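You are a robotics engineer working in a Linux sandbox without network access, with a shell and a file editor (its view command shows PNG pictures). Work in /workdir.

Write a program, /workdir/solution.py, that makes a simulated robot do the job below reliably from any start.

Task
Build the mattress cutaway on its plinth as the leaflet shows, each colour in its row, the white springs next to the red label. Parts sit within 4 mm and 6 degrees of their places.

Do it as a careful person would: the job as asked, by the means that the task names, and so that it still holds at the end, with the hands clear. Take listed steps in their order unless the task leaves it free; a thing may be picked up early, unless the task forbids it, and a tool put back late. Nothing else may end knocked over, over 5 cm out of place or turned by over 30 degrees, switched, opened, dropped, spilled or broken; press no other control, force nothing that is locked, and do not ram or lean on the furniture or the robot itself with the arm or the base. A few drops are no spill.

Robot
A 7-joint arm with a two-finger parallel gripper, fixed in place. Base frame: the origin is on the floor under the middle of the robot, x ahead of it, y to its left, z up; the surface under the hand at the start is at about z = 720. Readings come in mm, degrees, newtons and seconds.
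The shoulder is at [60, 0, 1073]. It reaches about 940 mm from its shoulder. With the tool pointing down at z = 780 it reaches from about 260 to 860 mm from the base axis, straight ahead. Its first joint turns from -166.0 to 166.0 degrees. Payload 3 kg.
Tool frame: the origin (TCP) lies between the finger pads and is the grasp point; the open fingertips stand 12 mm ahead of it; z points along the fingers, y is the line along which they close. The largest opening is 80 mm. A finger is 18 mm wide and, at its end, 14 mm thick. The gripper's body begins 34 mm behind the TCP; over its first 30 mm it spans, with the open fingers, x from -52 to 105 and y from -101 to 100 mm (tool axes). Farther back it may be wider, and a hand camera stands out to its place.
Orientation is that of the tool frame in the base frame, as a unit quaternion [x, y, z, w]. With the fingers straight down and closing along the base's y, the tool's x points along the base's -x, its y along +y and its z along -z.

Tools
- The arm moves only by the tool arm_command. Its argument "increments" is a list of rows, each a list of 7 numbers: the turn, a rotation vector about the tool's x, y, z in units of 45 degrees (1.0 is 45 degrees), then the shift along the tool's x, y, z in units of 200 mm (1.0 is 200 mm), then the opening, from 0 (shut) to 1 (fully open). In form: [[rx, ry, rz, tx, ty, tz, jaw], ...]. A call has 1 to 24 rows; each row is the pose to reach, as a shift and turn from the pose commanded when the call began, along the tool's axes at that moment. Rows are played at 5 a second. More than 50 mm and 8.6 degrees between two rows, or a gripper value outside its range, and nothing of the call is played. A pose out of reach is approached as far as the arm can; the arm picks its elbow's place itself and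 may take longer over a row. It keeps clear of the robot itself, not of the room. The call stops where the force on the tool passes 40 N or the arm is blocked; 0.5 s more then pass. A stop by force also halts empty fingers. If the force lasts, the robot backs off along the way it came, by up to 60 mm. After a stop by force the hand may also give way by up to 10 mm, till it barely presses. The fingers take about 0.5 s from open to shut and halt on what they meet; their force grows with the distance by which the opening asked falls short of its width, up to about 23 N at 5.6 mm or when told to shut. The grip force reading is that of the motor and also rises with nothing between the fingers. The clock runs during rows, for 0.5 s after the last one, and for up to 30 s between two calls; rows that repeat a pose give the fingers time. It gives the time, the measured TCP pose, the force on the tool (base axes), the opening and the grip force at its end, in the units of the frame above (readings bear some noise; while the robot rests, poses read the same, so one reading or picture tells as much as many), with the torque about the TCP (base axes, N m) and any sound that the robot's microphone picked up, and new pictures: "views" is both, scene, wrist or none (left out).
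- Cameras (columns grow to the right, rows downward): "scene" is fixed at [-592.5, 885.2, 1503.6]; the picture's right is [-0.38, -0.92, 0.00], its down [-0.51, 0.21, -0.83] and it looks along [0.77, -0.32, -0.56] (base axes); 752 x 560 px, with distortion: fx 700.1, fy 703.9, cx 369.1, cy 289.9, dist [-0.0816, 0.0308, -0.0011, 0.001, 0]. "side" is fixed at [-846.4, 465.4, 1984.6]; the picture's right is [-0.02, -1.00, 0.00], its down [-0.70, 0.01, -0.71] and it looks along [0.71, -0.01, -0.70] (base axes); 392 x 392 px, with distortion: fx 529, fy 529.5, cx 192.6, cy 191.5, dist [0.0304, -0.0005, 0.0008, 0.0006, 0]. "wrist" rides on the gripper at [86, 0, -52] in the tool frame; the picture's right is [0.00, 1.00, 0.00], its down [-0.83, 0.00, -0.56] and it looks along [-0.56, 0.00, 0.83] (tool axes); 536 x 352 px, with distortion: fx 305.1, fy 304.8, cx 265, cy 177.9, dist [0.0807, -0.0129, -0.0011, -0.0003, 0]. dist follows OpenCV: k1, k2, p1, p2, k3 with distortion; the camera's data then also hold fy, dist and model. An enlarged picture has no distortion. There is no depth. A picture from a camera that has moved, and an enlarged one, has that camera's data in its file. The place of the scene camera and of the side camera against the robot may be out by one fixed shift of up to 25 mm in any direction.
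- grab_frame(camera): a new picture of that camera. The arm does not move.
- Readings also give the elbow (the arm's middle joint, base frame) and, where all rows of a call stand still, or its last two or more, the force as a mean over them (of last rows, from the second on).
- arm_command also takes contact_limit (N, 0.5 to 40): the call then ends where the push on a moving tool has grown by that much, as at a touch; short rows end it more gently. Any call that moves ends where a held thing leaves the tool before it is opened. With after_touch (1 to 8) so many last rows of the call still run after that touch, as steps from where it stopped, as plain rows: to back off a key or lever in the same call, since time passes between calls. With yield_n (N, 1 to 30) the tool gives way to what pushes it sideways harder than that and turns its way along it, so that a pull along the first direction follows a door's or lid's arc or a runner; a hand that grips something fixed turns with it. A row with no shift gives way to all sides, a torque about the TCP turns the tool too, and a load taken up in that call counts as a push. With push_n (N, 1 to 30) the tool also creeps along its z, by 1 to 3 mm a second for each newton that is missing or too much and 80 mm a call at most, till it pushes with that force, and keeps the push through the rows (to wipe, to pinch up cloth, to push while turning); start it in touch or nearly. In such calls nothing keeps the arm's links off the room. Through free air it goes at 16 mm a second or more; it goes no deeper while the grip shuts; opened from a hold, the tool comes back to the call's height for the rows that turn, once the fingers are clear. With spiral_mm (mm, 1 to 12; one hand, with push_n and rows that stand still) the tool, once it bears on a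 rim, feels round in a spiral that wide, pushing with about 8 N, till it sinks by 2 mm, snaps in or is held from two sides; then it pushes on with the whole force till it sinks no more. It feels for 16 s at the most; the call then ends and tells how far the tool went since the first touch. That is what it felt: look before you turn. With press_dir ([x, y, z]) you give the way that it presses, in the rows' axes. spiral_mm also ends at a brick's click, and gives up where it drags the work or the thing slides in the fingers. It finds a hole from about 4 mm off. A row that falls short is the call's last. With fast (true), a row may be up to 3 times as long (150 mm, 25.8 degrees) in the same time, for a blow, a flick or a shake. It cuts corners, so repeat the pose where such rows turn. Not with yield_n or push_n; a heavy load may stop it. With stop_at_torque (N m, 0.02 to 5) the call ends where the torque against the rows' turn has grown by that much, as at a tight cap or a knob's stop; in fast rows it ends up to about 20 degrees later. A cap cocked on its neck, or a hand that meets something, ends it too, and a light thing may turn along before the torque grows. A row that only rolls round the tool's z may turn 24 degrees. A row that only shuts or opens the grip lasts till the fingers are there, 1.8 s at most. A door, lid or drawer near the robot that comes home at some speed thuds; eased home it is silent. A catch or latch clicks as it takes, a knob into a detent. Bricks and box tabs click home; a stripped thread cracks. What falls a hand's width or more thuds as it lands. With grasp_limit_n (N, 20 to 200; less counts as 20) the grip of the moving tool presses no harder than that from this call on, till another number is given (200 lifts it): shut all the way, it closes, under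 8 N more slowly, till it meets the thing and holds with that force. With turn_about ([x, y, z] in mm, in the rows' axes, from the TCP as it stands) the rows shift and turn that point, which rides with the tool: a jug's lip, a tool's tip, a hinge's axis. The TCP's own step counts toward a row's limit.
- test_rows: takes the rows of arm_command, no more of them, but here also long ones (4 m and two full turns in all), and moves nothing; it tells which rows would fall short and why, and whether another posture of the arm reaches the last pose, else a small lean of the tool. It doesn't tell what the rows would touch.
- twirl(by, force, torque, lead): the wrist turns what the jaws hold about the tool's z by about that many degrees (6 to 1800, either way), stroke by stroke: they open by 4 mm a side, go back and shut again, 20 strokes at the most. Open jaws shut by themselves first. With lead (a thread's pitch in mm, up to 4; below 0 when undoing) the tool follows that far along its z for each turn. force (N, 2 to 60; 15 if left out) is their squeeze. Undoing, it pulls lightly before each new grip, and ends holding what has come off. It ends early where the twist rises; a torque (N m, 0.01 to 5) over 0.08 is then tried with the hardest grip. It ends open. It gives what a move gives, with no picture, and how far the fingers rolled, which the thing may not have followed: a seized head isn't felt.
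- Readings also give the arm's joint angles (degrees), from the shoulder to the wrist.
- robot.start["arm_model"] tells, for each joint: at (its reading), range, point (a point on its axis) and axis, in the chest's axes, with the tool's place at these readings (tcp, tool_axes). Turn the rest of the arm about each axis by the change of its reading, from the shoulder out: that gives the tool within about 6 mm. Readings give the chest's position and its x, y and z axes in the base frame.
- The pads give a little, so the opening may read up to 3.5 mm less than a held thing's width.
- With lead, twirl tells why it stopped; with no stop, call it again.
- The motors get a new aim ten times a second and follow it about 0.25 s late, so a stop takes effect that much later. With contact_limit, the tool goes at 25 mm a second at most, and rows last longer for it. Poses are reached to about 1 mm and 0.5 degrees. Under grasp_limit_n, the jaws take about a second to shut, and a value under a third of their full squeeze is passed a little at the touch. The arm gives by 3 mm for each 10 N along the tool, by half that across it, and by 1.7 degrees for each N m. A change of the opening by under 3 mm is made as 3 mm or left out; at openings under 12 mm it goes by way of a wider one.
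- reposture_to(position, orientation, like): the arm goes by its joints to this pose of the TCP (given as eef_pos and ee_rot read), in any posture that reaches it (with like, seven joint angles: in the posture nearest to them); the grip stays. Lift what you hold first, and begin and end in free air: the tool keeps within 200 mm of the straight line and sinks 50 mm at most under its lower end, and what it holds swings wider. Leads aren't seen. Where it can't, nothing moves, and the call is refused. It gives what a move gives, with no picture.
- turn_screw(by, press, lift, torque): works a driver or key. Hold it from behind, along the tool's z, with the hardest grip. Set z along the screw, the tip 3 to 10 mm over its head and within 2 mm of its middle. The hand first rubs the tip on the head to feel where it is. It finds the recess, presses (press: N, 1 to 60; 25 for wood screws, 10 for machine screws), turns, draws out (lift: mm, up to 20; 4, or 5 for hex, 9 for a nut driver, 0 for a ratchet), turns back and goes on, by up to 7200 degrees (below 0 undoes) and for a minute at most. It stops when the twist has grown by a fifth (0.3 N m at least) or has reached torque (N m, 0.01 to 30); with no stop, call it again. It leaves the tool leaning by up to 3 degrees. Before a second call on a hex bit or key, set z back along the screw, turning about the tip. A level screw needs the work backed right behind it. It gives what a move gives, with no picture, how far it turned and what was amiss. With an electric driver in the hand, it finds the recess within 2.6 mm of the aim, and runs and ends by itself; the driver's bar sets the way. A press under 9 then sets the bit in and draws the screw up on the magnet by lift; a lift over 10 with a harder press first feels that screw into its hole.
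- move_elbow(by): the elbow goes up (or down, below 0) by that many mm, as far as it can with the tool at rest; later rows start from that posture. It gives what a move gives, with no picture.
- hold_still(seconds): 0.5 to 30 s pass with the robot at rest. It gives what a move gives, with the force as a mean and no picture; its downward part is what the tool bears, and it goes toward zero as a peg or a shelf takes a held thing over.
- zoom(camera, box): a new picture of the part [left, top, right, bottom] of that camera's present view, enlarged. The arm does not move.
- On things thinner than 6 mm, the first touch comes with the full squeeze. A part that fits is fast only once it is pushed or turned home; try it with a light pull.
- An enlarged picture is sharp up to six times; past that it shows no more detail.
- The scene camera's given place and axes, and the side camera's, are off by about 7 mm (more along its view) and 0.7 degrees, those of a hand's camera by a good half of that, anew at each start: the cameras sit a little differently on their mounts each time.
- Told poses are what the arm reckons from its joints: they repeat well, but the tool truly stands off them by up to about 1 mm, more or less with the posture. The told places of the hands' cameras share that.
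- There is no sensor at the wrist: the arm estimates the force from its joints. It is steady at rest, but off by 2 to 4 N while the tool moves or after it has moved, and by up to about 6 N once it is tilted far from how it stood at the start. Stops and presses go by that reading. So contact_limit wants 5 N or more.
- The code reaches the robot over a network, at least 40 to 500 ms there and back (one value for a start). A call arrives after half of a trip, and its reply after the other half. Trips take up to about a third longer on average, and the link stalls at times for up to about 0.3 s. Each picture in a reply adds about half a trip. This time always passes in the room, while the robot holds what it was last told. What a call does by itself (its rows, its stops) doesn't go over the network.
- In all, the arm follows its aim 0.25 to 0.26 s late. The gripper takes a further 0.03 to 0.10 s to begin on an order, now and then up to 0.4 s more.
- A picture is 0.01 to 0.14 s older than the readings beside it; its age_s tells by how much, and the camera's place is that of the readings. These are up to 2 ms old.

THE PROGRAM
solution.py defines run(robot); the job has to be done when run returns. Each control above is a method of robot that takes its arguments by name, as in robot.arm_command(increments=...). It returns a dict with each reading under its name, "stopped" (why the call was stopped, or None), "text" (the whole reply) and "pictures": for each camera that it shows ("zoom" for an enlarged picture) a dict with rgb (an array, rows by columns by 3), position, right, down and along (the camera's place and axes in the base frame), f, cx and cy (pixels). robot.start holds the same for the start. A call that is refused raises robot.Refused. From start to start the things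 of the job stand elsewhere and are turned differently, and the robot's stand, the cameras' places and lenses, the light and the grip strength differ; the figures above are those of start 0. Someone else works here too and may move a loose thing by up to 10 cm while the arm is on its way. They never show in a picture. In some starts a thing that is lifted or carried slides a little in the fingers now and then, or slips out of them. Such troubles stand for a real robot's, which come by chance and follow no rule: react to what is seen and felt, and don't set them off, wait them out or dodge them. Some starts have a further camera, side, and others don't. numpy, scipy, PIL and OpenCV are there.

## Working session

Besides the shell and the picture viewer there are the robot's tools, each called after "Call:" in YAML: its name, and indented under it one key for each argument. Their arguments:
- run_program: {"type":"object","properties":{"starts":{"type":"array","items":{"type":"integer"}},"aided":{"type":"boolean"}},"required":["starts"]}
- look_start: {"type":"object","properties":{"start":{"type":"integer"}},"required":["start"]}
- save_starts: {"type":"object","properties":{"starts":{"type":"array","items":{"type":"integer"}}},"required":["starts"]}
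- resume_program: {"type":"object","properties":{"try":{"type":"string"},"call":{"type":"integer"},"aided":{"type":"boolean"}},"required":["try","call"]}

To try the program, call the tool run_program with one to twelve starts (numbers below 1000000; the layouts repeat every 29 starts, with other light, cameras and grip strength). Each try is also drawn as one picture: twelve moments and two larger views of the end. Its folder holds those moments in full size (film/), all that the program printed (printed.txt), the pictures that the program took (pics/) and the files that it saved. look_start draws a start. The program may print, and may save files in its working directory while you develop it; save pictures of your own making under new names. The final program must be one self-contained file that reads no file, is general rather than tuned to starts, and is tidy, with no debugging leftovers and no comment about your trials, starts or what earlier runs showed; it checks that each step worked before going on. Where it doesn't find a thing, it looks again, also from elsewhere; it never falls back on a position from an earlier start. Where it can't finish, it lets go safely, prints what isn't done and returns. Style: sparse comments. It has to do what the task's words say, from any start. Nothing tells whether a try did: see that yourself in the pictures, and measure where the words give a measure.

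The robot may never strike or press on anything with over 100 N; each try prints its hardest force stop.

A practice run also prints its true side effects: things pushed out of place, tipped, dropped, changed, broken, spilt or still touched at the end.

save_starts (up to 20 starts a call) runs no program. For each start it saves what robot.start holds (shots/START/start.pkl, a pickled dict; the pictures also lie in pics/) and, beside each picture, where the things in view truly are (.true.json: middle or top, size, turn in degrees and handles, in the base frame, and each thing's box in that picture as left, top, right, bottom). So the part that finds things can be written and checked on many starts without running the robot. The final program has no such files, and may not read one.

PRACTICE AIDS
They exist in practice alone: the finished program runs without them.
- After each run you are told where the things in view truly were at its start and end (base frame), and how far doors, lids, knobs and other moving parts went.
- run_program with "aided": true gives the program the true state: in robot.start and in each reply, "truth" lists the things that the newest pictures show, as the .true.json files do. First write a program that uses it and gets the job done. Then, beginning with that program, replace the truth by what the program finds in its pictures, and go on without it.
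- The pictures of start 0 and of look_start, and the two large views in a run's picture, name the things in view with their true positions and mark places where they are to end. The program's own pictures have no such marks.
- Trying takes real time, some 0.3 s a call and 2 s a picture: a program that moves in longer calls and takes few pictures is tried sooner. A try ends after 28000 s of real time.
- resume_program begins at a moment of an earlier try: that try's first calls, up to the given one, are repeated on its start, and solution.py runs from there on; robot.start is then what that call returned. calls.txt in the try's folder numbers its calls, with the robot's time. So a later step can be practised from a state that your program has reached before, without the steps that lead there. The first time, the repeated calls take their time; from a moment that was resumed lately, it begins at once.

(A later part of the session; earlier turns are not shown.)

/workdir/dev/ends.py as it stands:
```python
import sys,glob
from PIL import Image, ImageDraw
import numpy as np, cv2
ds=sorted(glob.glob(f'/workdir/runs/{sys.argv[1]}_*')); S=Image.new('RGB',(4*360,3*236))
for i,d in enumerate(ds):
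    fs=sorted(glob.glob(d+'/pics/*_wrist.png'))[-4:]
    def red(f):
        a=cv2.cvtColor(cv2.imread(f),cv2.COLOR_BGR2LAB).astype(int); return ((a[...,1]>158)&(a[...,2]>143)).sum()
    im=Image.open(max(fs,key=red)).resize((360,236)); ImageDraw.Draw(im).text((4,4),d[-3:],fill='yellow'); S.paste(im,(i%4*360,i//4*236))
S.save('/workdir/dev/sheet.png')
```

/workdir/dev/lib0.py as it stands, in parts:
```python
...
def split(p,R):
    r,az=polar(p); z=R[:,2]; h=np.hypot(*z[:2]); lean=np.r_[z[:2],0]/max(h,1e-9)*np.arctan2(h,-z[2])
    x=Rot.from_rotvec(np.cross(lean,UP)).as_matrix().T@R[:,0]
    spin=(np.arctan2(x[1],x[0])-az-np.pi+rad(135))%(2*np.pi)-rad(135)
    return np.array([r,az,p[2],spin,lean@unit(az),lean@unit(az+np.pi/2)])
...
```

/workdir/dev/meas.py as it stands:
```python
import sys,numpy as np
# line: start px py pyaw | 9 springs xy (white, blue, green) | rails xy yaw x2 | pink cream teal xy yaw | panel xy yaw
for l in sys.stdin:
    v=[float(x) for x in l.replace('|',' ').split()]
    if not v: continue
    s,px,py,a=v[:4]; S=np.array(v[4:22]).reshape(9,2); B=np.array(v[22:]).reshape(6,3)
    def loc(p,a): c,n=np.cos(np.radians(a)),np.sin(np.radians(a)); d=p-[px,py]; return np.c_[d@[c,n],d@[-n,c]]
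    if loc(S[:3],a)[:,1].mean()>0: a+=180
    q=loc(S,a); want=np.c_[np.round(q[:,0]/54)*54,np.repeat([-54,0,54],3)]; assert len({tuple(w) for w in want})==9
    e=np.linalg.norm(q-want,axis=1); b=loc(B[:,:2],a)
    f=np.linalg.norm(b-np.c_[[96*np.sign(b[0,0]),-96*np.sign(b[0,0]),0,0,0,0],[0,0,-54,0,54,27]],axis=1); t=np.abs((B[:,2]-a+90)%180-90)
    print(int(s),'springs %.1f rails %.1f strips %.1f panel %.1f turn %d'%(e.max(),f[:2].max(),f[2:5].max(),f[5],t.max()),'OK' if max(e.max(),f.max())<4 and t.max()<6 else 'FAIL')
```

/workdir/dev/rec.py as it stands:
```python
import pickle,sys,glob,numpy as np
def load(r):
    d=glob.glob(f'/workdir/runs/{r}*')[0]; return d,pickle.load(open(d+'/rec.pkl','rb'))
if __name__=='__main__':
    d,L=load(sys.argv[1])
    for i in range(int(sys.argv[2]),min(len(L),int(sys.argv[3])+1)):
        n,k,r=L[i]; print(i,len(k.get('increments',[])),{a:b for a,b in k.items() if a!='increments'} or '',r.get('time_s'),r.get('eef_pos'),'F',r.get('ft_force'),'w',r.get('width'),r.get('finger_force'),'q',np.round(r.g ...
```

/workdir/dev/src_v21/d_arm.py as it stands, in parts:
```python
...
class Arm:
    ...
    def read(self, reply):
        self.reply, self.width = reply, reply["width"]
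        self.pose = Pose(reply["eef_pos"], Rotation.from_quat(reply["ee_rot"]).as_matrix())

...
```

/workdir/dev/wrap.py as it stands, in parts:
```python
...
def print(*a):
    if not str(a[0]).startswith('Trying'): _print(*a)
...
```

Call:
run_program:
  starts: [309,310,311,312,313,314,315,316,317,318,319,320]

```text
start 309: the program ran to its end; ended at 783 s after 326 calls; force stops 0; side effects: none; picture: runs/038_start309/film.png
truly, at the start (base frame, mm): sample plinth middle [588.0, 115.0, 736.0], turned -4.0 degrees; pocket spring middle [552.0, 347.0, 762.0], turned -93.0 degrees; pocket spring middle [443.0, 517.0, 762.0], turned 103.0 degrees; pocket spring middle [706.0, 274.0, 762.0], turned 62.0 degrees; pocket spring middle [486.0, 262.0, 762.0], turned 85.0 degrees; pocket spring middle [654.0, 506.0, 762.0], turned 112.0 degrees; pocket spring middle [579.0, 272.0, 762.0], turned -78.0 degrees; pocket spring middle [631.0, 403.0, 762.0], turned -16.0 degrees; pocket spring middle [486.0, 420.0, 762.0], turned 46.0 degrees; pocket spring middle [540.0, 515.0, 762.0], turned 39.0 degrees; foam edge rail middle [539.0, -337.0, 762.0], turned 101.0 degrees; foam edge rail middle [734.0, -368.0, 762.0], turned -139.0 degrees; foam strip middle [553.0, -163.0, 731.0], turned -98.0 degrees; foam strip middle [644.0, -123.0, 731.0], turned -90.0 degrees; foam strip middle [469.0, -179.0, 731.0], turned -88.0 degrees; quilted top panel middle [811.0, -169.0, 738.0], turned -141.0 degrees
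truly, at the end (base frame, mm): sample plinth middle [588.0, 115.0, 736.0], turned -4.0 degrees; pocket spring middle [639.0, 59.0, 784.0], turned -133.0 degrees; pocket spring middle [532.0, 66.0, 784.0], turned 140.0 degrees; pocket spring middle [585.0, 62.0, 784.0], turned -19.0 degrees; pocket spring middle [534.0, 120.0, 784.0], turned 165.0 degrees; pocket spring middle [642.0, 112.0, 784.0], turned 60.0 degrees; pocket spring middle [589.0, 116.0, 784.0], turned -115.0 degrees; pocket spring middle [538.0, 173.0, 784.0], turned -79.0 degrees; pocket spring middle [592.0, 170.0, 784.0], turned -42.0 degrees; pocket spring middle [646.0, 167.0, 784.0], turned -48.0 degrees; foam edge rail middle [493.0, 122.0, 784.0], turned 176.0 degrees; foam edge rail middle [684.0, 109.0, 784.0], turned -4.0 degrees; foam strip middle [585.0, 61.0, 838.0], turned 176.0 degrees; foam strip middle [589.0, 116.0, 838.0], turned 176.0 degrees; foam strip middle [592.0, 170.0, 838.0], turned 177.0 degrees; quilted top panel middle [590.0, 143.0, 867.0], turned 176.0 degrees
Trying again: the green part is no longer where it was.
Trying again: stopped in row 3: the held thing left the tool; the commanded pose is now the measured one.
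The cutaway is built.

start 310: the program ran to its end; ended at 870 s after 318 calls; force stops 0; side effects: none; picture: runs/038_start310/film.png
truly, at the start (base frame, mm): sample plinth middle [495.0, 361.0, 736.0], turned -45.0 degrees; pocket spring middle [305.0, 519.0, 762.0], turned -34.0 degrees; pocket spring middle [104.0, 548.0, 762.0], turned 29.0 degrees; pocket spring middle [400.0, 554.0, 762.0], turned -121.0 degrees; pocket spring middle [240.0, 435.0, 762.0], turned -71.0 degrees; pocket spring middle [284.0, 692.0, 762.0], turned 137.0 degrees; pocket spring middle [353.0, 461.0, 762.0], turned -118.0 degrees; pocket spring middle [339.0, 609.0, 762.0], turned -102.0 degrees; pocket spring middle [232.0, 556.0, 762.0], turned 65.0 degrees; pocket spring middle [172.0, 642.0, 762.0], turned -57.0 degrees; foam edge rail middle [731.0, -13.0, 762.0], turned -58.0 degrees; foam edge rail middle [908.0, 102.0, 762.0], turned 50.0 degrees; foam strip middle [638.0, 127.0, 731.0], turned -43.0 degrees; foam strip middle [700.0, 184.0, 731.0], turned -45.0 degrees; foam strip middle [414.0, 207.0, 731.0], turned -38.0 degrees; quilted top panel middle [771.0, 267.0, 738.0], turned -49.0 degrees
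truly, at the end (base frame, mm): sample plinth middle [495.0, 361.0, 736.0], turned -45.0 degrees; pocket spring middle [419.0, 361.0, 784.0], turned -41.0 degrees; pocket spring middle [496.0, 284.0, 784.0], turned 77.0 degrees; pocket spring middle [457.0, 322.0, 784.0], turned -29.0 degrees; pocket spring middle [457.0, 400.0, 784.0], turned -79.0 degrees; pocket spring middle [533.0, 324.0, 784.0], turned 13.0 degrees; pocket spring middle [495.0, 361.0, 784.0], turned -141.0 degrees; pocket spring middle [495.0, 438.0, 784.0], turned -89.0 degrees; pocket spring middle [571.0, 360.0, 784.0], turned 67.0 degrees; pocket spring middle [533.0, 399.0, 784.0], turned -63.0 degrees; foam edge rail middle [427.0, 428.0, 784.0], turned -45.0 degrees; foam edge rail middle [563.0, 293.0, 784.0], turned -45.0 degrees; foam strip middle [457.0, 323.0, 838.0], turned -45.0 degrees; foam strip middle [495.0, 360.0, 838.0], turned -45.0 degrees; foam strip middle [533.0, 399.0, 838.0], turned -45.0 degrees; quilted top panel middle [513.0, 379.0, 867.0], turned -45.0 degrees
The cutaway is built.

start 311: the program ran to its end; ended at 764 s after 327 calls; force stops 1, the hardest at 40 N; side effects: none; picture: runs/038_start311/film.png
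truly, at the start (base frame, mm): sample plinth middle [373.0, 411.0, 736.0], turned -81.0 degrees; pocket spring middle [170.0, 681.0, 762.0], turned -46.0 degrees; pocket spring middle [15.0, 606.0, 762.0], turned -133.0 degrees; pocket spring middle [309.0, 650.0, 762.0], turned 59.0 degrees; pocket spring middle [128.0, 476.0, 762.0], turned 134.0 degrees; pocket spring middle [157.0, 766.0, 762.0], turned 144.0 degrees; pocket spring middle [205.0, 604.0, 762.0], turned -56.0 degrees; pocket spring middle [259.0, 779.0, 762.0], turned 64.0 degrees; pocket spring middle [114.0, 570.0, 762.0], turned 56.0 degrees; pocket spring middle [80.0, 655.0, 762.0], turned -61.0 degrees; foam edge rail middle [639.0, -19.0, 762.0], turned 122.0 degrees; foam edge rail middle [777.0, 253.0, 762.0], turned 116.0 degrees; foam strip middle [533.0, 167.0, 731.0], turned -45.0 degrees; foam strip middle [625.0, 203.0, 731.0], turned -54.0 degrees; foam strip middle [498.0, 88.0, 731.0], turned -40.0 degrees; quilted top panel middle [732.0, 392.0, 738.0], turned -138.0 degrees
truly, at the end (base frame, mm): sample plinth middle [373.0, 411.0, 736.0], turned -81.0 degrees; pocket spring middle [327.0, 349.0, 784.0], turned -38.0 degrees; pocket spring middle [313.0, 457.0, 784.0], turned 145.0 degrees; pocket spring middle [319.0, 402.0, 784.0], turned 111.0 degrees; pocket spring middle [381.0, 357.0, 784.0], turned 136.0 degrees; pocket spring middle [373.0, 411.0, 784.0], turned 67.0 degrees; pocket spring middle [365.0, 465.0, 784.0], turned -106.0 degrees; pocket spring middle [426.0, 419.0, 784.0], turned 138.0 degrees; pocket spring middle [418.0, 473.0, 784.0], turned 15.0 degrees; pocket spring middle [435.0, 367.0, 784.0], turned -119.0 degrees; foam edge rail middle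 [358.0, 506.0, 784.0], turned -81.0 degrees; foam edge rail middle [388.0, 316.0, 784.0], turned 99.0 degrees; foam strip middle [319.0, 403.0, 838.0], turned -81.0 degrees; foam strip middle [373.0, 411.0, 838.0], turned -81.0 degrees; foam strip middle [427.0, 419.0, 838.0], turned -81.0 degrees; quilted top panel middle [401.0, 415.0, 867.0], turned 99.0 degrees
Trying again: a move was refused: it found no way there; nothing moved.
The cutaway is built.

start 312: the program ran to its end; ended at 842 s after 339 calls; force stops 0; side effects: none; picture: runs/038_start312/film.png
truly, at the start (base frame, mm): sample plinth middle [479.0, 412.0, 736.0], turned -49.0 degrees; pocket spring middle [219.0, 531.0, 762.0], turned -17.0 degrees; pocket spring middle [82.0, 625.0, 762.0], turned -42.0 degrees; pocket spring middle [345.0, 593.0, 762.0], turned 138.0 degrees; pocket spring middle [244.0, 447.0, 762.0], turned 129.0 degrees; pocket spring middle [230.0, 714.0, 762.0], turned -73.0 degrees; pocket spring middle [311.0, 509.0, 762.0], turned 16.0 degrees; pocket spring middle [317.0, 679.0, 762.0], turned 12.0 degrees; pocket spring middle [250.0, 615.0, 762.0], turned 20.0 degrees; pocket spring middle [114.0, 557.0, 762.0], turned 137.0 degrees; foam edge rail middle [695.0, 27.0, 762.0], turned -34.0 degrees; foam edge rail middle [852.0, 123.0, 762.0], turned -23.0 degrees; foam strip middle [615.0, 167.0, 731.0], turned -47.0 degrees; foam strip middle [662.0, 235.0, 731.0], turned -40.0 degrees; foam strip middle [499.0, 153.0, 731.0], turned -42.0 degrees; quilted top panel middle [830.0, 360.0, 738.0], turned -163.0 degrees
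truly, at the end (base frame, mm): sample plinth middle [479.0, 412.0, 736.0], turned -49.0 degrees; pocket spring middle [471.0, 335.0, 784.0], turned 34.0 degrees; pocket spring middle [402.0, 418.0, 784.0], turned -74.0 degrees; pocket spring middle [437.0, 378.0, 784.0], turned 119.0 degrees; pocket spring middle [443.0, 455.0, 784.0], turned 118.0 degrees; pocket spring middle [513.0, 372.0, 784.0], turned -27.0 degrees; pocket spring middle [478.0, 413.0, 784.0], turned -2.0 degrees; pocket spring middle [520.0, 448.0, 784.0], turned 9.0 degrees; pocket spring middle [555.0, 407.0, 784.0], turned 12.0 degrees; pocket spring middle [483.0, 488.0, 784.0], turned 131.0 degrees; foam edge rail middle [416.0, 485.0, 784.0], turned -49.0 degrees; foam edge rail middle [542.0, 340.0, 784.0], turned -49.0 degrees; foam strip middle [437.0, 376.0, 838.0], turned -49.0 degrees; foam strip middle [479.0, 412.0, 838.0], turned -49.0 degrees; foam strip middle [519.0, 447.0, 838.0], turned -49.0 degrees; quilted top panel middle [498.0, 430.0, 867.0], turned -49.0 degrees
Trying again: the green part has just been moved.
The cutaway is built.

start 313: the program ran to its end; ended at 928 s after 372 calls; force stops 0; side effects: none; picture: runs/038_start313/film.png
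truly, at the start (base frame, mm): sample plinth middle [406.0, 374.0, 736.0], turned -37.0 degrees; pocket spring middle [131.0, 539.0, 762.0], turned -43.0 degrees; pocket spring middle [18.0, 565.0, 762.0], turned -29.0 degrees; pocket spring middle [311.0, 561.0, 762.0], turned 56.0 degrees; pocket spring middle [161.0, 391.0, 762.0], turned -102.0 degrees; pocket spring middle [300.0, 726.0, 762.0], turned 122.0 degrees; pocket spring middle [215.0, 451.0, 762.0], turned 109.0 degrees; pocket spring middle [264.0, 647.0, 762.0], turned 21.0 degrees; pocket spring middle [103.0, 464.0, 762.0], turned 105.0 degrees; pocket spring middle [207.0, 714.0, 762.0], turned 40.0 degrees; foam edge rail middle [681.0, 19.0, 762.0], turned -52.0 degrees; foam edge rail middle [871.0, 123.0, 762.0], turned 125.0 degrees; foam strip middle [557.0, 136.0, 731.0], turned -49.0 degrees; foam strip middle [623.0, 187.0, 731.0], turned -46.0 degrees; foam strip middle [511.0, 65.0, 731.0], turned -45.0 degrees; quilted top panel middle [778.0, 254.0, 738.0], turned 99.0 degrees
truly, at the end (base frame, mm): sample plinth middle [406.0, 374.0, 736.0], turned -37.0 degrees; pocket spring middle [330.0, 364.0, 784.0], turned -68.0 degrees; pocket spring middle [417.0, 298.0, 784.0], turned -163.0 degrees; pocket spring middle [373.0, 330.0, 784.0], turned -20.0 degrees; pocket spring middle [363.0, 406.0, 784.0], turned -109.0 degrees; pocket spring middle [449.0, 342.0, 784.0], turned -169.0 degrees; pocket spring middle [406.0, 372.0, 784.0], turned 39.0 degrees; pocket spring middle [481.0, 386.0, 784.0], turned 31.0 degrees; pocket spring middle [396.0, 449.0, 784.0], turned 111.0 degrees; pocket spring middle [438.0, 417.0, 784.0], turned 41.0 degrees; foam edge rail middle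 [329.0, 432.0, 784.0], turned -36.0 degrees; foam edge rail middle [483.0, 316.0, 784.0], turned 143.0 degrees; foam strip middle [374.0, 330.0, 838.0], turned -37.0 degrees; foam strip middle [405.0, 373.0, 838.0], turned -37.0 degrees; foam strip middle [438.0, 417.0, 838.0], turned -37.0 degrees; quilted top panel middle [422.0, 396.0, 867.0], turned 144.0 degrees
Trying again: stopped in row 6: the held thing left the tool; the commanded pose is now the measured one.
Trying again: stopped in row 21: the held thing left the tool; the commanded pose is now the measured one.
Trying again: stopped in row 12: the held thing left the tool; the commanded pose is now the measured one.
Trying again: stopped in row 5: the held thing left the tool; the commanded pose is now the measured one.
The cutaway is built.

start 314: the program ran to its end; ended at 727 s after 314 calls; force stops 0; side effects: none; picture: runs/038_start314/film.png
truly, at the start (base frame, mm): sample plinth middle [503.0, 454.0, 736.0], turned -49.0 degrees; pocket spring middle [228.0, 605.0, 762.0], turned -25.0 degrees; pocket spring middle [134.0, 599.0, 762.0], turned -49.0 degrees; pocket spring middle [403.0, 629.0, 762.0], turned -28.0 degrees; pocket spring middle [364.0, 361.0, 762.0], turned 132.0 degrees; pocket spring middle [265.0, 782.0, 762.0], turned 2.0 degrees; pocket spring middle [331.0, 578.0, 762.0], turned 159.0 degrees; pocket spring middle [333.0, 728.0, 762.0], turned 49.0 degrees; pocket spring middle [263.0, 486.0, 762.0], turned 73.0 degrees; pocket spring middle [215.0, 702.0, 762.0], turned 126.0 degrees; foam edge rail middle [820.0, 86.0, 762.0], turned 80.0 degrees; foam edge rail middle [913.0, 225.0, 762.0], turned -149.0 degrees; foam strip middle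 [631.0, 221.0, 731.0], turned -44.0 degrees; foam strip middle [690.0, 272.0, 731.0], turned -41.0 degrees; foam strip middle [488.0, 225.0, 731.0], turned 136.0 degrees; quilted top panel middle [826.0, 380.0, 738.0], turned 47.0 degrees
truly, at the end (base frame, mm): sample plinth middle [503.0, 454.0, 736.0], turned -49.0 degrees; pocket spring middle [497.0, 377.0, 784.0], turned 23.0 degrees; pocket spring middle [427.0, 459.0, 784.0], turned -76.0 degrees; pocket spring middle [464.0, 419.0, 784.0], turned -138.0 degrees; pocket spring middle [468.0, 496.0, 784.0], turned 140.0 degrees; pocket spring middle [503.0, 452.0, 784.0], turned 93.0 degrees; pocket spring middle [538.0, 413.0, 784.0], turned -123.0 degrees; pocket spring middle [544.0, 489.0, 784.0], turned 73.0 degrees; pocket spring middle [579.0, 449.0, 784.0], turned 73.0 degrees; pocket spring middle [508.0, 531.0, 784.0], turned 125.0 degrees; foam edge rail middle [440.0, 526.0, 784.0], turned 131.0 degrees; foam edge rail middle [567.0, 382.0, 784.0], turned 131.0 degrees; foam strip middle [463.0, 418.0, 838.0], turned -49.0 degrees; foam strip middle [503.0, 453.0, 838.0], turned -49.0 degrees; foam strip middle [544.0, 490.0, 838.0], turned 131.0 degrees; quilted top panel middle [523.0, 471.0, 867.0], turned 131.0 degrees
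The cutaway is built.

start 315: the program ran to its end; ended at 1084 s after 413 calls; force stops 1, the hardest at 40 N; side effects: none; picture: runs/038_start315/film.png
truly, at the start (base frame, mm): sample plinth middle [448.0, 348.0, 736.0], turned -125.0 degrees; pocket spring middle [238.0, 568.0, 762.0], turned -52.0 degrees; pocket spring middle [99.0, 572.0, 762.0], turned 56.0 degrees; pocket spring middle [398.0, 533.0, 762.0], turned 159.0 degrees; pocket spring middle [242.0, 397.0, 762.0], turned -118.0 degrees; pocket spring middle [299.0, 733.0, 762.0], turned 10.0 degrees; pocket spring middle [293.0, 511.0, 762.0], turned -163.0 degrees; pocket spring middle [340.0, 610.0, 762.0], turned 49.0 degrees; pocket spring middle [163.0, 529.0, 762.0], turned -46.0 degrees; pocket spring middle [195.0, 637.0, 762.0], turned 109.0 degrees; foam edge rail middle [723.0, -26.0, 762.0], turned -39.0 degrees; foam edge rail middle [939.0, 141.0, 762.0], turned -160.0 degrees; foam strip middle [646.0, 131.0, 731.0], turned -41.0 degrees; foam strip middle [697.0, 190.0, 731.0], turned -45.0 degrees; foam strip middle [550.0, 87.0, 731.0], turned 124.0 degrees; quilted top panel middle [774.0, 267.0, 738.0], turned -45.0 degrees
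truly, at the end (base frame, mm): sample plinth middle [447.0, 348.0, 736.0], turned -125.0 degrees; pocket spring middle [435.0, 423.0, 784.0], turned 27.0 degrees; pocket spring middle [373.0, 335.0, 784.0], turned 17.0 degrees; pocket spring middle [404.0, 379.0, 784.0], turned 176.0 degrees; pocket spring middle [479.0, 393.0, 784.0], turned -165.0 degrees; pocket spring middle [448.0, 348.0, 784.0], turned -12.0 degrees; pocket spring middle [419.0, 305.0, 784.0], turned 175.0 degrees; pocket spring middle [462.0, 274.0, 784.0], turned -5.0 degrees; pocket spring middle [492.0, 318.0, 784.0], turned -92.0 degrees; pocket spring middle [523.0, 362.0, 784.0], turned 61.0 degrees; foam edge rail middle [504.0, 426.0, 784.0], turned 55.0 degrees; foam edge rail middle [393.0, 270.0, 784.0], turned -125.0 degrees; foam strip middle [404.0, 380.0, 838.0], turned -125.0 degrees; foam strip middle [449.0, 350.0, 838.0], turned -125.0 degrees; foam strip middle [493.0, 318.0, 838.0], turned 55.0 degrees; quilted top panel middle [472.0, 334.0, 867.0], turned -125.0 degrees
Trying again: the rail part does not go down.
Trying again: the blue part has just been moved.
The cutaway is built.

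start 316: the program ran to its end; ended at 933 s after 326 calls; force stops 0; side effects: none; picture: runs/038_start316/film.png
truly, at the start (base frame, mm): sample plinth middle [475.0, 391.0, 736.0], turned -23.0 degrees; pocket spring middle [268.0, 594.0, 762.0], turned -39.0 degrees; pocket spring middle [122.0, 582.0, 762.0], turned 18.0 degrees; pocket spring middle [520.0, 607.0, 762.0], turned -161.0 degrees; pocket spring middle [303.0, 508.0, 762.0], turned 152.0 degrees; pocket spring middle [319.0, 743.0, 762.0], turned 51.0 degrees; pocket spring middle [364.0, 629.0, 762.0], turned -134.0 degrees; pocket spring middle [399.0, 697.0, 762.0], turned -90.0 degrees; pocket spring middle [195.0, 538.0, 762.0], turned 49.0 degrees; pocket spring middle [232.0, 674.0, 762.0], turned -130.0 degrees; foam edge rail middle [780.0, 76.0, 762.0], turned 136.0 degrees; foam edge rail middle [927.0, 197.0, 762.0], turned 140.0 degrees; foam strip middle [675.0, 167.0, 731.0], turned -45.0 degrees; foam strip middle [720.0, 236.0, 731.0], turned -49.0 degrees; foam strip middle [604.0, 116.0, 731.0], turned -51.0 degrees; quilted top panel middle [810.0, 302.0, 738.0], turned -45.0 degrees
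truly, at the end (base frame, mm): sample plinth middle [475.0, 391.0, 736.0], turned -23.0 degrees; pocket spring middle [504.0, 321.0, 784.0], turned -139.0 degrees; pocket spring middle [404.0, 364.0, 784.0], turned 12.0 degrees; pocket spring middle [454.0, 342.0, 784.0], turned 134.0 degrees; pocket spring middle [425.0, 414.0, 784.0], turned 171.0 degrees; pocket spring middle [475.0, 393.0, 784.0], turned 131.0 degrees; pocket spring middle [525.0, 371.0, 784.0], turned 127.0 degrees; pocket spring middle [496.0, 441.0, 784.0], turned -71.0 degrees; pocket spring middle [446.0, 463.0, 784.0], turned 77.0 degrees; pocket spring middle [545.0, 420.0, 784.0], turned -109.0 degrees; foam edge rail middle [387.0, 430.0, 784.0], turned 156.0 degrees; foam edge rail middle [563.0, 354.0, 784.0], turned 157.0 degrees; foam strip middle [454.0, 341.0, 838.0], turned -24.0 degrees; foam strip middle [476.0, 391.0, 838.0], turned -23.0 degrees; foam strip middle [497.0, 442.0, 838.0], turned -24.0 degrees; quilted top panel middle [486.0, 416.0, 867.0], turned -24.0 degrees
Trying again: the teal part has just been moved.
The cutaway is built.

start 317: the program ran to its end; ended at 803 s after 329 calls; force stops 0; side effects: none; picture: runs/038_start317/film.png
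truly, at the start (base frame, mm): sample plinth middle [438.0, 324.0, 736.0], turned 46.0 degrees; pocket spring middle [157.0, 556.0, 762.0], turned -45.0 degrees; pocket spring middle [21.0, 521.0, 762.0], turned 5.0 degrees; pocket spring middle [379.0, 594.0, 762.0], turned -32.0 degrees; pocket spring middle [332.0, 446.0, 762.0], turned 50.0 degrees; pocket spring middle [257.0, 758.0, 762.0], turned 11.0 degrees; pocket spring middle [225.0, 354.0, 762.0], turned 9.0 degrees; pocket spring middle [273.0, 653.0, 762.0], turned 4.0 degrees; pocket spring middle [169.0, 424.0, 762.0], turned 77.0 degrees; pocket spring middle [94.0, 597.0, 762.0], turned -174.0 degrees; foam edge rail middle [668.0, -53.0, 762.0], turned -80.0 degrees; foam edge rail middle [890.0, 154.0, 762.0], turned -84.0 degrees; foam strip middle [563.0, 130.0, 731.0], turned -54.0 degrees; foam strip middle [671.0, 196.0, 731.0], turned -50.0 degrees; foam strip middle [502.0, 61.0, 731.0], turned -44.0 degrees; quilted top panel middle [790.0, 344.0, 738.0], turned 29.0 degrees
truly, at the end (base frame, mm): sample plinth middle [438.0, 324.0, 736.0], turned 46.0 degrees; pocket spring middle [517.0, 326.0, 784.0], turned -82.0 degrees; pocket spring middle [440.0, 249.0, 784.0], turned -119.0 degrees; pocket spring middle [477.0, 286.0, 784.0], turned -36.0 degrees; pocket spring middle [476.0, 363.0, 784.0], turned 18.0 degrees; pocket spring middle [439.0, 323.0, 784.0], turned 23.0 degrees; pocket spring middle [402.0, 286.0, 784.0], turned -88.0 degrees; pocket spring middle [399.0, 363.0, 784.0], turned -40.0 degrees; pocket spring middle [437.0, 401.0, 784.0], turned 15.0 degrees; pocket spring middle [362.0, 323.0, 784.0], turned 121.0 degrees; foam edge rail middle [373.0, 255.0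, 784.0], turned 46.0 degrees; foam edge rail middle [506.0, 392.0, 784.0], turned 46.0 degrees; foam strip middle [477.0, 287.0, 838.0], turned -134.0 degrees; foam strip middle [440.0, 323.0, 838.0], turned -134.0 degrees; foam strip middle [401.0, 360.0, 838.0], turned -134.0 degrees; quilted top panel middle [419.0, 343.0, 867.0], turned 46.0 degrees
Trying again: the white part is no longer where it was.
The cutaway is built.

start 318: the program ran to its end; ended at 797 s after 311 calls; force stops 0; side effects: none; picture: runs/038_start318/film.png
truly, at the start (base frame, mm): sample plinth middle [431.0, 363.0, 736.0], turned -42.0 degrees; pocket spring middle [169.0, 600.0, 762.0], turned -51.0 degrees; pocket spring middle [8.0, 535.0, 762.0], turned -2.0 degrees; pocket spring middle [363.0, 563.0, 762.0], turned -67.0 degrees; pocket spring middle [201.0, 448.0, 762.0], turned 93.0 degrees; pocket spring middle [200.0, 701.0, 762.0], turned 125.0 degrees; pocket spring middle [287.0, 496.0, 762.0], turned -47.0 degrees; pocket spring middle [311.0, 617.0, 762.0], turned -122.0 degrees; pocket spring middle [111.0, 516.0, 762.0], turned 38.0 degrees; pocket spring middle [58.0, 644.0, 762.0], turned -14.0 degrees; foam edge rail middle [692.0, 33.0, 762.0], turned -57.0 degrees; foam edge rail middle [828.0, 201.0, 762.0], turned 170.0 degrees; foam strip middle [563.0, 124.0, 731.0], turned -43.0 degrees; foam strip middle [621.0, 192.0, 731.0], turned -45.0 degrees; foam strip middle [449.0, 115.0, 731.0], turned -48.0 degrees; quilted top panel middle [747.0, 329.0, 738.0], turned -129.0 degrees
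truly, at the end (base frame, mm): sample plinth middle [431.0, 363.0, 736.0], turned -42.0 degrees; pocket spring middle [435.0, 287.0, 784.0], turned 7.0 degrees; pocket spring middle [355.0, 359.0, 784.0], turned -46.0 degrees; pocket spring middle [395.0, 323.0, 784.0], turned -108.0 degrees; pocket spring middle [388.0, 398.0, 784.0], turned 75.0 degrees; pocket spring middle [472.0, 326.0, 784.0], turned 169.0 degrees; pocket spring middle [431.0, 364.0, 784.0], turned -61.0 degrees; pocket spring middle [507.0, 368.0, 784.0], turned -115.0 degrees; pocket spring middle [467.0, 403.0, 784.0], turned 31.0 degrees; pocket spring middle [426.0, 440.0, 784.0], turned -18.0 degrees; foam edge rail middle [359.0, 427.0, 784.0], turned -42.0 degrees; foam edge rail middle [503.0, 299.0, 784.0], turned 138.0 degrees; foam strip middle [395.0, 323.0, 838.0], turned -42.0 degrees; foam strip middle [431.0, 363.0, 838.0], turned -42.0 degrees; foam strip middle [466.0, 404.0, 838.0], turned -42.0 degrees; quilted top panel middle [448.0, 383.0, 867.0], turned -42.0 degrees
The cutaway is built.

start 319: the program ran to its end; ended at 969 s after 390 calls; force stops 0; side effects: none; picture: runs/038_start319/film.png
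truly, at the start (base frame, mm): sample plinth middle [372.0, 390.0, 736.0], turned -52.0 degrees; pocket spring middle [184.0, 614.0, 762.0], turned -48.0 degrees; pocket spring middle [20.0, 621.0, 762.0], turned 41.0 degrees; pocket spring middle [429.0, 597.0, 762.0], turned -147.0 degrees; pocket spring middle [191.0, 520.0, 762.0], turned 44.0 degrees; pocket spring middle [318.0, 824.0, 762.0], turned -76.0 degrees; pocket spring middle [327.0, 608.0, 762.0], turned 83.0 degrees; pocket spring middle [337.0, 712.0, 762.0], turned -26.0 degrees; pocket spring middle [107.0, 578.0, 762.0], turned 52.0 degrees; pocket spring middle [125.0, 695.0, 762.0], turned -89.0 degrees; foam edge rail middle [668.0, 70.0, 762.0], turned -33.0 degrees; foam edge rail middle [815.0, 193.0, 762.0], turned -43.0 degrees; foam strip middle [581.0, 211.0, 731.0], turned -40.0 degrees; foam strip middle [630.0, 282.0, 731.0], turned -44.0 degrees; foam strip middle [512.0, 144.0, 731.0], turned -48.0 degrees; quilted top panel middle [786.0, 406.0, 738.0], turned -38.0 degrees
truly, at the end (base frame, mm): sample plinth middle [372.0, 390.0, 736.0], turned -52.0 degrees; pocket spring middle [330.0, 358.0, 784.0], turned -83.0 degrees; pocket spring middle [362.0, 315.0, 784.0], turned 70.0 degrees; pocket spring middle [296.0, 401.0, 784.0], turned -163.0 degrees; pocket spring middle [338.0, 434.0, 784.0], turned 45.0 degrees; pocket spring middle [371.0, 391.0, 784.0], turned -59.0 degrees; pocket spring middle [404.0, 348.0, 784.0], turned 111.0 degrees; pocket spring middle [415.0, 423.0, 784.0], turned -13.0 degrees; pocket spring middle [382.0, 467.0, 784.0], turned 42.0 degrees; pocket spring middle [448.0, 381.0, 784.0], turned -105.0 degrees; foam edge rail middle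 [313.0, 466.0, 784.0], turned -52.0 degrees; foam edge rail middle [432.0, 315.0, 784.0], turned -52.0 degrees; foam strip middle [330.0, 359.0, 838.0], turned -52.0 degrees; foam strip middle [372.0, 391.0, 838.0], turned -52.0 degrees; foam strip middle [415.0, 425.0, 838.0], turned -51.0 degrees; quilted top panel middle [393.0, 407.0, 867.0], turned -52.0 degrees
Trying again: stopped in row 8: the held thing left the tool; the commanded pose is now the measured one.
Trying again: stopped in row 11: the held thing left the tool; the commanded pose is now the measured one.
Trying again: stopped in row 24: the held thing left the tool; the commanded pose is now the measured one.
The cutaway is built.

start 320: the program ran to its end; ended at 1094 s after 473 calls; force stops 0; side effects: none; picture: runs/038_start320/film.png
truly, at the start (base frame, mm): sample plinth middle [425.0, 448.0, 736.0], turned 140.0 degrees; pocket spring middle [159.0, 641.0, 762.0], turned 161.0 degrees; pocket spring middle [42.0, 611.0, 762.0], turned 17.0 degrees; pocket spring middle [307.0, 627.0, 762.0], turned 111.0 degrees; pocket spring middle [202.0, 416.0, 762.0], turned -157.0 degrees; pocket spring middle [187.0, 804.0, 762.0], turned -157.0 degrees; pocket spring middle [234.0, 528.0, 762.0], turned -87.0 degrees; pocket spring middle [236.0, 684.0, 762.0], turned -1.0 degrees; pocket spring middle [115.0, 532.0, 762.0], turned -58.0 degrees; pocket spring middle [92.0, 692.0, 762.0], turned 120.0 degrees; foam edge rail middle [749.0, 89.0, 762.0], turned -97.0 degrees; foam edge rail middle [916.0, 237.0, 762.0], turned -180.0 degrees; foam strip middle [543.0, 163.0, 731.0], turned -31.0 degrees; foam strip middle [630.0, 259.0, 731.0], turned -44.0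 degrees; foam strip middle [346.0, 298.0, 731.0], turned 139.0 degrees; quilted top panel middle [760.0, 383.0, 738.0], turned -7.0 degrees
truly, at the end (base frame, mm): sample plinth middle [425.0, 448.0, 736.0], turned 140.0 degrees; pocket spring middle [417.0, 525.0, 784.0], turned 23.0 degrees; pocket spring middle [499.0, 456.0, 784.0], turned -21.0 degrees; pocket spring middle [459.0, 491.0, 784.0], turned 115.0 degrees; pocket spring middle [467.0, 413.0, 784.0], turned 165.0 degrees; pocket spring middle [424.0, 449.0, 784.0], turned -167.0 degrees; pocket spring middle [383.0, 484.0, 784.0], turned -21.0 degrees; pocket spring middle [432.0, 372.0, 784.0], turned 9.0 degrees; pocket spring middle [390.0, 408.0, 784.0], turned -80.0 degrees; pocket spring middle [348.0, 442.0, 784.0], turned 112.0 degrees; foam edge rail middle [498.0, 388.0, 784.0], turned -40.0 degrees; foam edge rail middle [351.0, 511.0, 784.0], turned 140.0 degrees; foam strip middle [460.0, 491.0, 838.0], turned -39.0 degrees; foam strip middle [425.0, 448.0, 838.0], turned -40.0 degrees; foam strip middle [390.0, 408.0, 838.0], turned 140.0 degrees; quilted top panel middle [407.0, 429.0, 867.0], turned 140.0 degrees
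Trying again: the rail part does not go down.
Trying again: the green part has just been moved.
Trying again: stopped in row 10: the held thing left the tool; the commanded pose is now the measured one.
Trying again: stopped in row 7: the held thing left the tool; the commanded pose is now the measured one.
The cutaway is built.
```

```bash
cd /workdir/dev && python3 meas.py <<'E'
309 588 115 -4 | 639 59 532 66 585 62 534 120 642 112 589 116 538 173 592 170 646 167 | 493 122 176 684 109 -4 | 585 61 176 589 116 176 592 170 177 | 590 143 176
310 495 361 -45 | 419 361 496 284 457 322 457 400 533 324 495 361 495 438 571 360 533 399 | 427 428 -45 563 293 -45 | 457 323 -45 495 360 -45 533 399 -45 | 513 379 -45
311 373 411 -81 | 327 349 313 457 319 402 381 357 373 411 365 465 426 419 418 473 435 367 | 358 506 -81 388 316 99 | 319 403 -81 373 411 -81 427 419 -81 | 401 415 99
312 479 412 -49 | 471 335 402 418 437 378 443 455 513 372 478 413 520 448 555 407 483 488 | 416 485 -49 542 340 -49 | 437 376 -49 479 412 -49 519 447 -49 | 498 430 -49
313 406 374 -37 | 330 364 417 298 373 330 363 406 449 342 406 372 481 386 396 449 438 417 | 329 432 -36 483 316 143 | 374 330 -37 405 373 -37 438 417 -37 | 422 396 144
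314 503 454 -49 | 497 377 427 459 464 419 468 496 503 452 538 413 544 489 579 449 508 531 | 440 526 131 567 382 131 | 463 418 -49 503 453 -49 544 490 131 | 523 471 131
315 447 348 -125 | 435 423 373 335 404 379 479 393 448 348 419 305 462 274 492 318 523 362 | 504 426 55 393 270 -125 | 404 380 -125 449 350 -125 493 318 55 | 472 334 -125
316 475 391 -23 | 504 321 404 364 454 342 425 414 475 393 525 371 496 441 446 463 545 420 | 387 430 156 563 354 157 | 454 341 -24 476 391 -23 497 442 -24 | 486 416 -24
317 438 324 46 | 517 326 440 249 477 286 476 363 439 323 402 286 399 363 437 401 362 323 | 373 255 46 506 392 46 | 477 287 -134 440 323 -134 401 360 -134 | 419 343 46
318 431 363 -42 | 435 287 355 359 395 323 388 398 472 326 431 364 507 368 467 403 426 440 | 359 427 -42 503 299 138 | 395 323 -42 431 363 -42 466 404 -42 | 448 383 -42
319 372 390 -52 | 330 358 362 315 296 401 338 434 371 391 404 348 415 423 382 467 448 381 | 313 466 -52 432 315 -52 | 330 359 -52 372 391 -52 415 425 -51 | 393 407 -52
320 425 448 140 | 417 525 499 456 459 491 467 413 424 449 383 484 432 372 390 408 348 442 | 498 388 -40 351 511 140 | 460 491 -39 425 448 -40 390 408 140 | 407 429 140
E
python3 ends.py 038
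```

```text
309 springs 2.0 rails 0.8 strips 1.4 panel 1.1 turn 1 OK
310 springs 1.2 rails 0.9 strips 1.0 panel 1.5 turn 0 OK
311 springs 2.1 rails 0.2 strips 0.8 panel 1.4 turn 0 OK
312 springs 2.8 rails 0.5 strips 1.4 panel 1.4 turn 0 OK
313 springs 2.0 rails 0.4 strips 1.4 panel 0.5 turn 1 OK
314 springs 2.0 rails 1.1 strips 1.0 panel 0.8 turn 0 OK
315 springs 3.2 rails 2.0 strips 2.8 panel 3.2 turn 0 OK
316 springs 2.0 rails 1.5 strips 1.6 panel 0.5 turn 1 OK
317 springs 2.7 rails 1.7 strips 2.4 panel 0.5 turn 0 OK
318 springs 3.1 rails 0.7 strips 1.4 panel 1.1 turn 0 OK
319 springs 1.7 rails 1.1 strips 2.3 panel 0.5 turn 1 OK
320 springs 2.5 rails 1.8 strips 1.7 panel 1.8 turn 1 OK
```

View /workdir/dev/sheet.png

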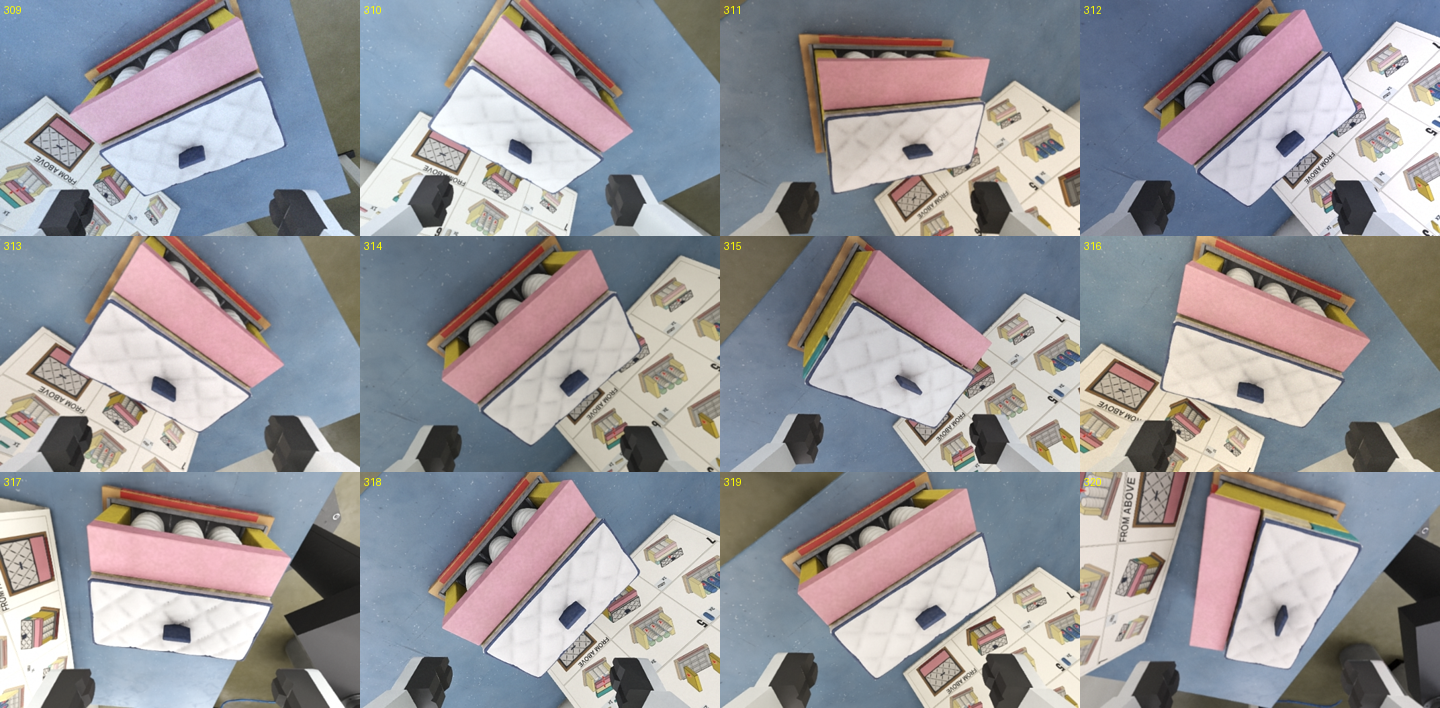

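```bash
cd /workdir && ls runs/038_start313 && head -5 runs/038_start313/calls.txt | cut -c1-220 && for s in 309 311 313 315 319 320; do echo == $s; grep -n -i -B0 "left the tool\|passed its limit\|thud\|refus\|no way" runs/038_start$s/calls.txt | cut -c1-200; done
python3 - <<'E'
import glob,cv2,numpy as np
ims=[]
for s in (315,320):
    fs=sorted(glob.glob(f'/workdir/runs/038_start{s}/pics/*_wrist.png'))
    def red(f):
        a=cv2.cvtColor(cv2.imread(f),cv2.COLOR_BGR2LAB).astype(int); return ((a[...,1]>158)&(a[...,2]>143)).sum()
    n=len(fs); c=sorted(fs[int(n*.58):int(n*.8)],key=red)[-3:]
    row=[]
    for f in sorted(c):
        im=cv2.resize(cv2.imread(f),(400,263)); cv2.putText(im,f'{s} '+f.split('/')[-1][:3],(4,16),0,.5,(0,0,255),1); row.append(im)
    ims.append(np.hstack(row))
cv2.imwrite('/workdir/dev/sheet.png',np.vstack(ims))
E
```

```text
calls.txt
film
film.png
pics
printed.txt
solution.py
1 1.5 s arm_command
2 6.3 s arm_command
3 7.2 s arm_command
4 9.4 s arm_command
5 10.4 s arm_command
== 309
== 311
== 313
== 315
== 319
== 320
```

View /workdir/dev/sheet.png

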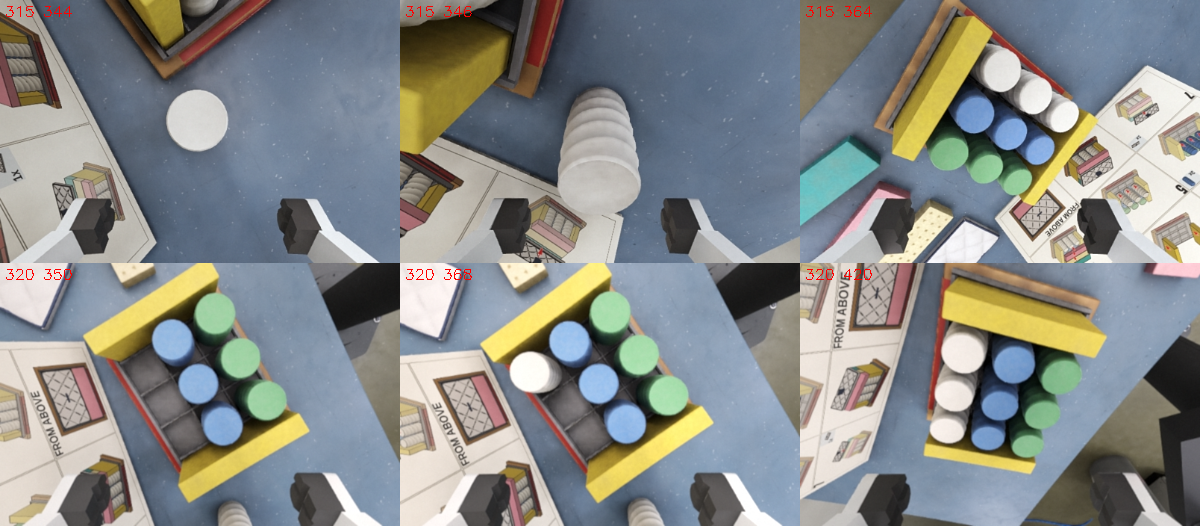

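```bash
cd /workdir/dev && cat > u6.py <<'E'
from rec import *
import re,os
for d in sorted(glob.glob('/workdir/runs/03[24567]_*')):
    L=pickle.load(open(d+'/rec.pkl','rb')); dev=open(d+'/dev.txt').read().split('\n')
    for n,l in enumerate(dev):
        m=re.match(r'\s+TROUBLE c(\d+) stopped in row (\d+): the held',l)
        if not m: continue
        c=int(m[1]); pk=[x for x in dev[:n] if x.startswith('pick c')][-1].split()
        nxt=[x for x in dev[n+1:] if re.match(r'\s*(put|SEARCH|pick c)',x)][:1]
        a,b,e=L[c-1][2],L[c][2],L[c+1][2]
        print(d[-12:],c,pk[3],'calls since pick',c-int(pk[1][1:]),'z',b['eef_pos'][2],'w',a['width'],b['width'],e['width'],'f',a['finger_force'],b['finger_force'],e['finger_force'],'|',nxt[0].strip()[:70] if nxt else '')
E
python3 u6.py
```

```text
032_start271 155 blue calls since pick 1 z 932.6 w 45.6 34.0 34.0 f 33.1 0.0 0.0 | SEARCH c167 lacks [] new [('blue', array([217., 529., 762.]), 0, '[0.3
034_start300 431 white calls since pick 1 z 944.8 w 45.5 34.4 34.4 f 29.0 0.1 0.0 | SEARCH c443 lacks [] new [('white', array([213., 497., 762.]), 0, '[0.
036_start304 58 rail calls since pick 1 z 941.8 w 11.4 0.0 0.0 f 33.6 26.3 26.8 | SEARCH c70 lacks [] new [('rail', array([862., 133., 762.]), 0, '[1.2 
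036_start304 486 panel calls since pick 1 z 921.0 w 6.1 0.0 0.0 f 33.8 24.7 24.8 | SEARCH c498 lacks ['cream'] new [('panel', array([448., 390., 856.]), 
036_start307 127 blue calls since pick 1 z 946.7 w 44.6 34.1 34.1 f 42.1 0.1 0.1 | SEARCH c137 lacks [] new [('blue', array([249., 450., 762.]), 0, '[1.3
036_start307 297 pink calls since pick 1 z 904.3 w 40.4 40.2 40.2 f 3.4 2.7 1.9 | put c303 pink  inhand [2. 0. 1.] t0 gap [-0.1] tip [  0. -18.]
036_start308 315 white calls since pick 1 z 909.4 w 45.2 34.0 34.0 f 31.0 0.0 0.2 | SEARCH c326 lacks [] new [('white', array([-28., 691., 762.]), 0, '[-1
036_start308 412 teal calls since pick 1 z 805.6 w 40.2 39.8 40.0 f 3.2 1.8 2.5 | put c418 teal  inhand [-0.  0.  1.] t0 gap [0.6] tip [0. 0.]
036_start308 477 pink calls since pick 1 z 745.5 w 41.2 40.0 40.0 f 3.1 1.8 1.9 | put c484 pink  inhand [-1.  0.  1.] t0 gap [-0.0] tip [ -0. -18.]
037_start304 159 blue calls since pick 1 z 945.9 w 45.4 33.9 33.9 f 34.4 0.0 0.1 | SEARCH c173 lacks [] new [('blue', array([337., 682., 762.]), 0, '[0.3
037_start304 196 white calls since pick 1 z 945.0 w 45.4 33.9 33.9 f 33.8 0.0 0.0 | SEARCH c209 lacks [] new [('white', array([258., 635., 762.]), 0, '[1.
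037_start305 221 white calls since pick 1 z 915.5 w 45.5 34.0 34.0 f 20.8 0.1 0.0 | SEARCH c232 lacks [] new [('white', array([237., 643., 762.]), 0, '[ 0
```

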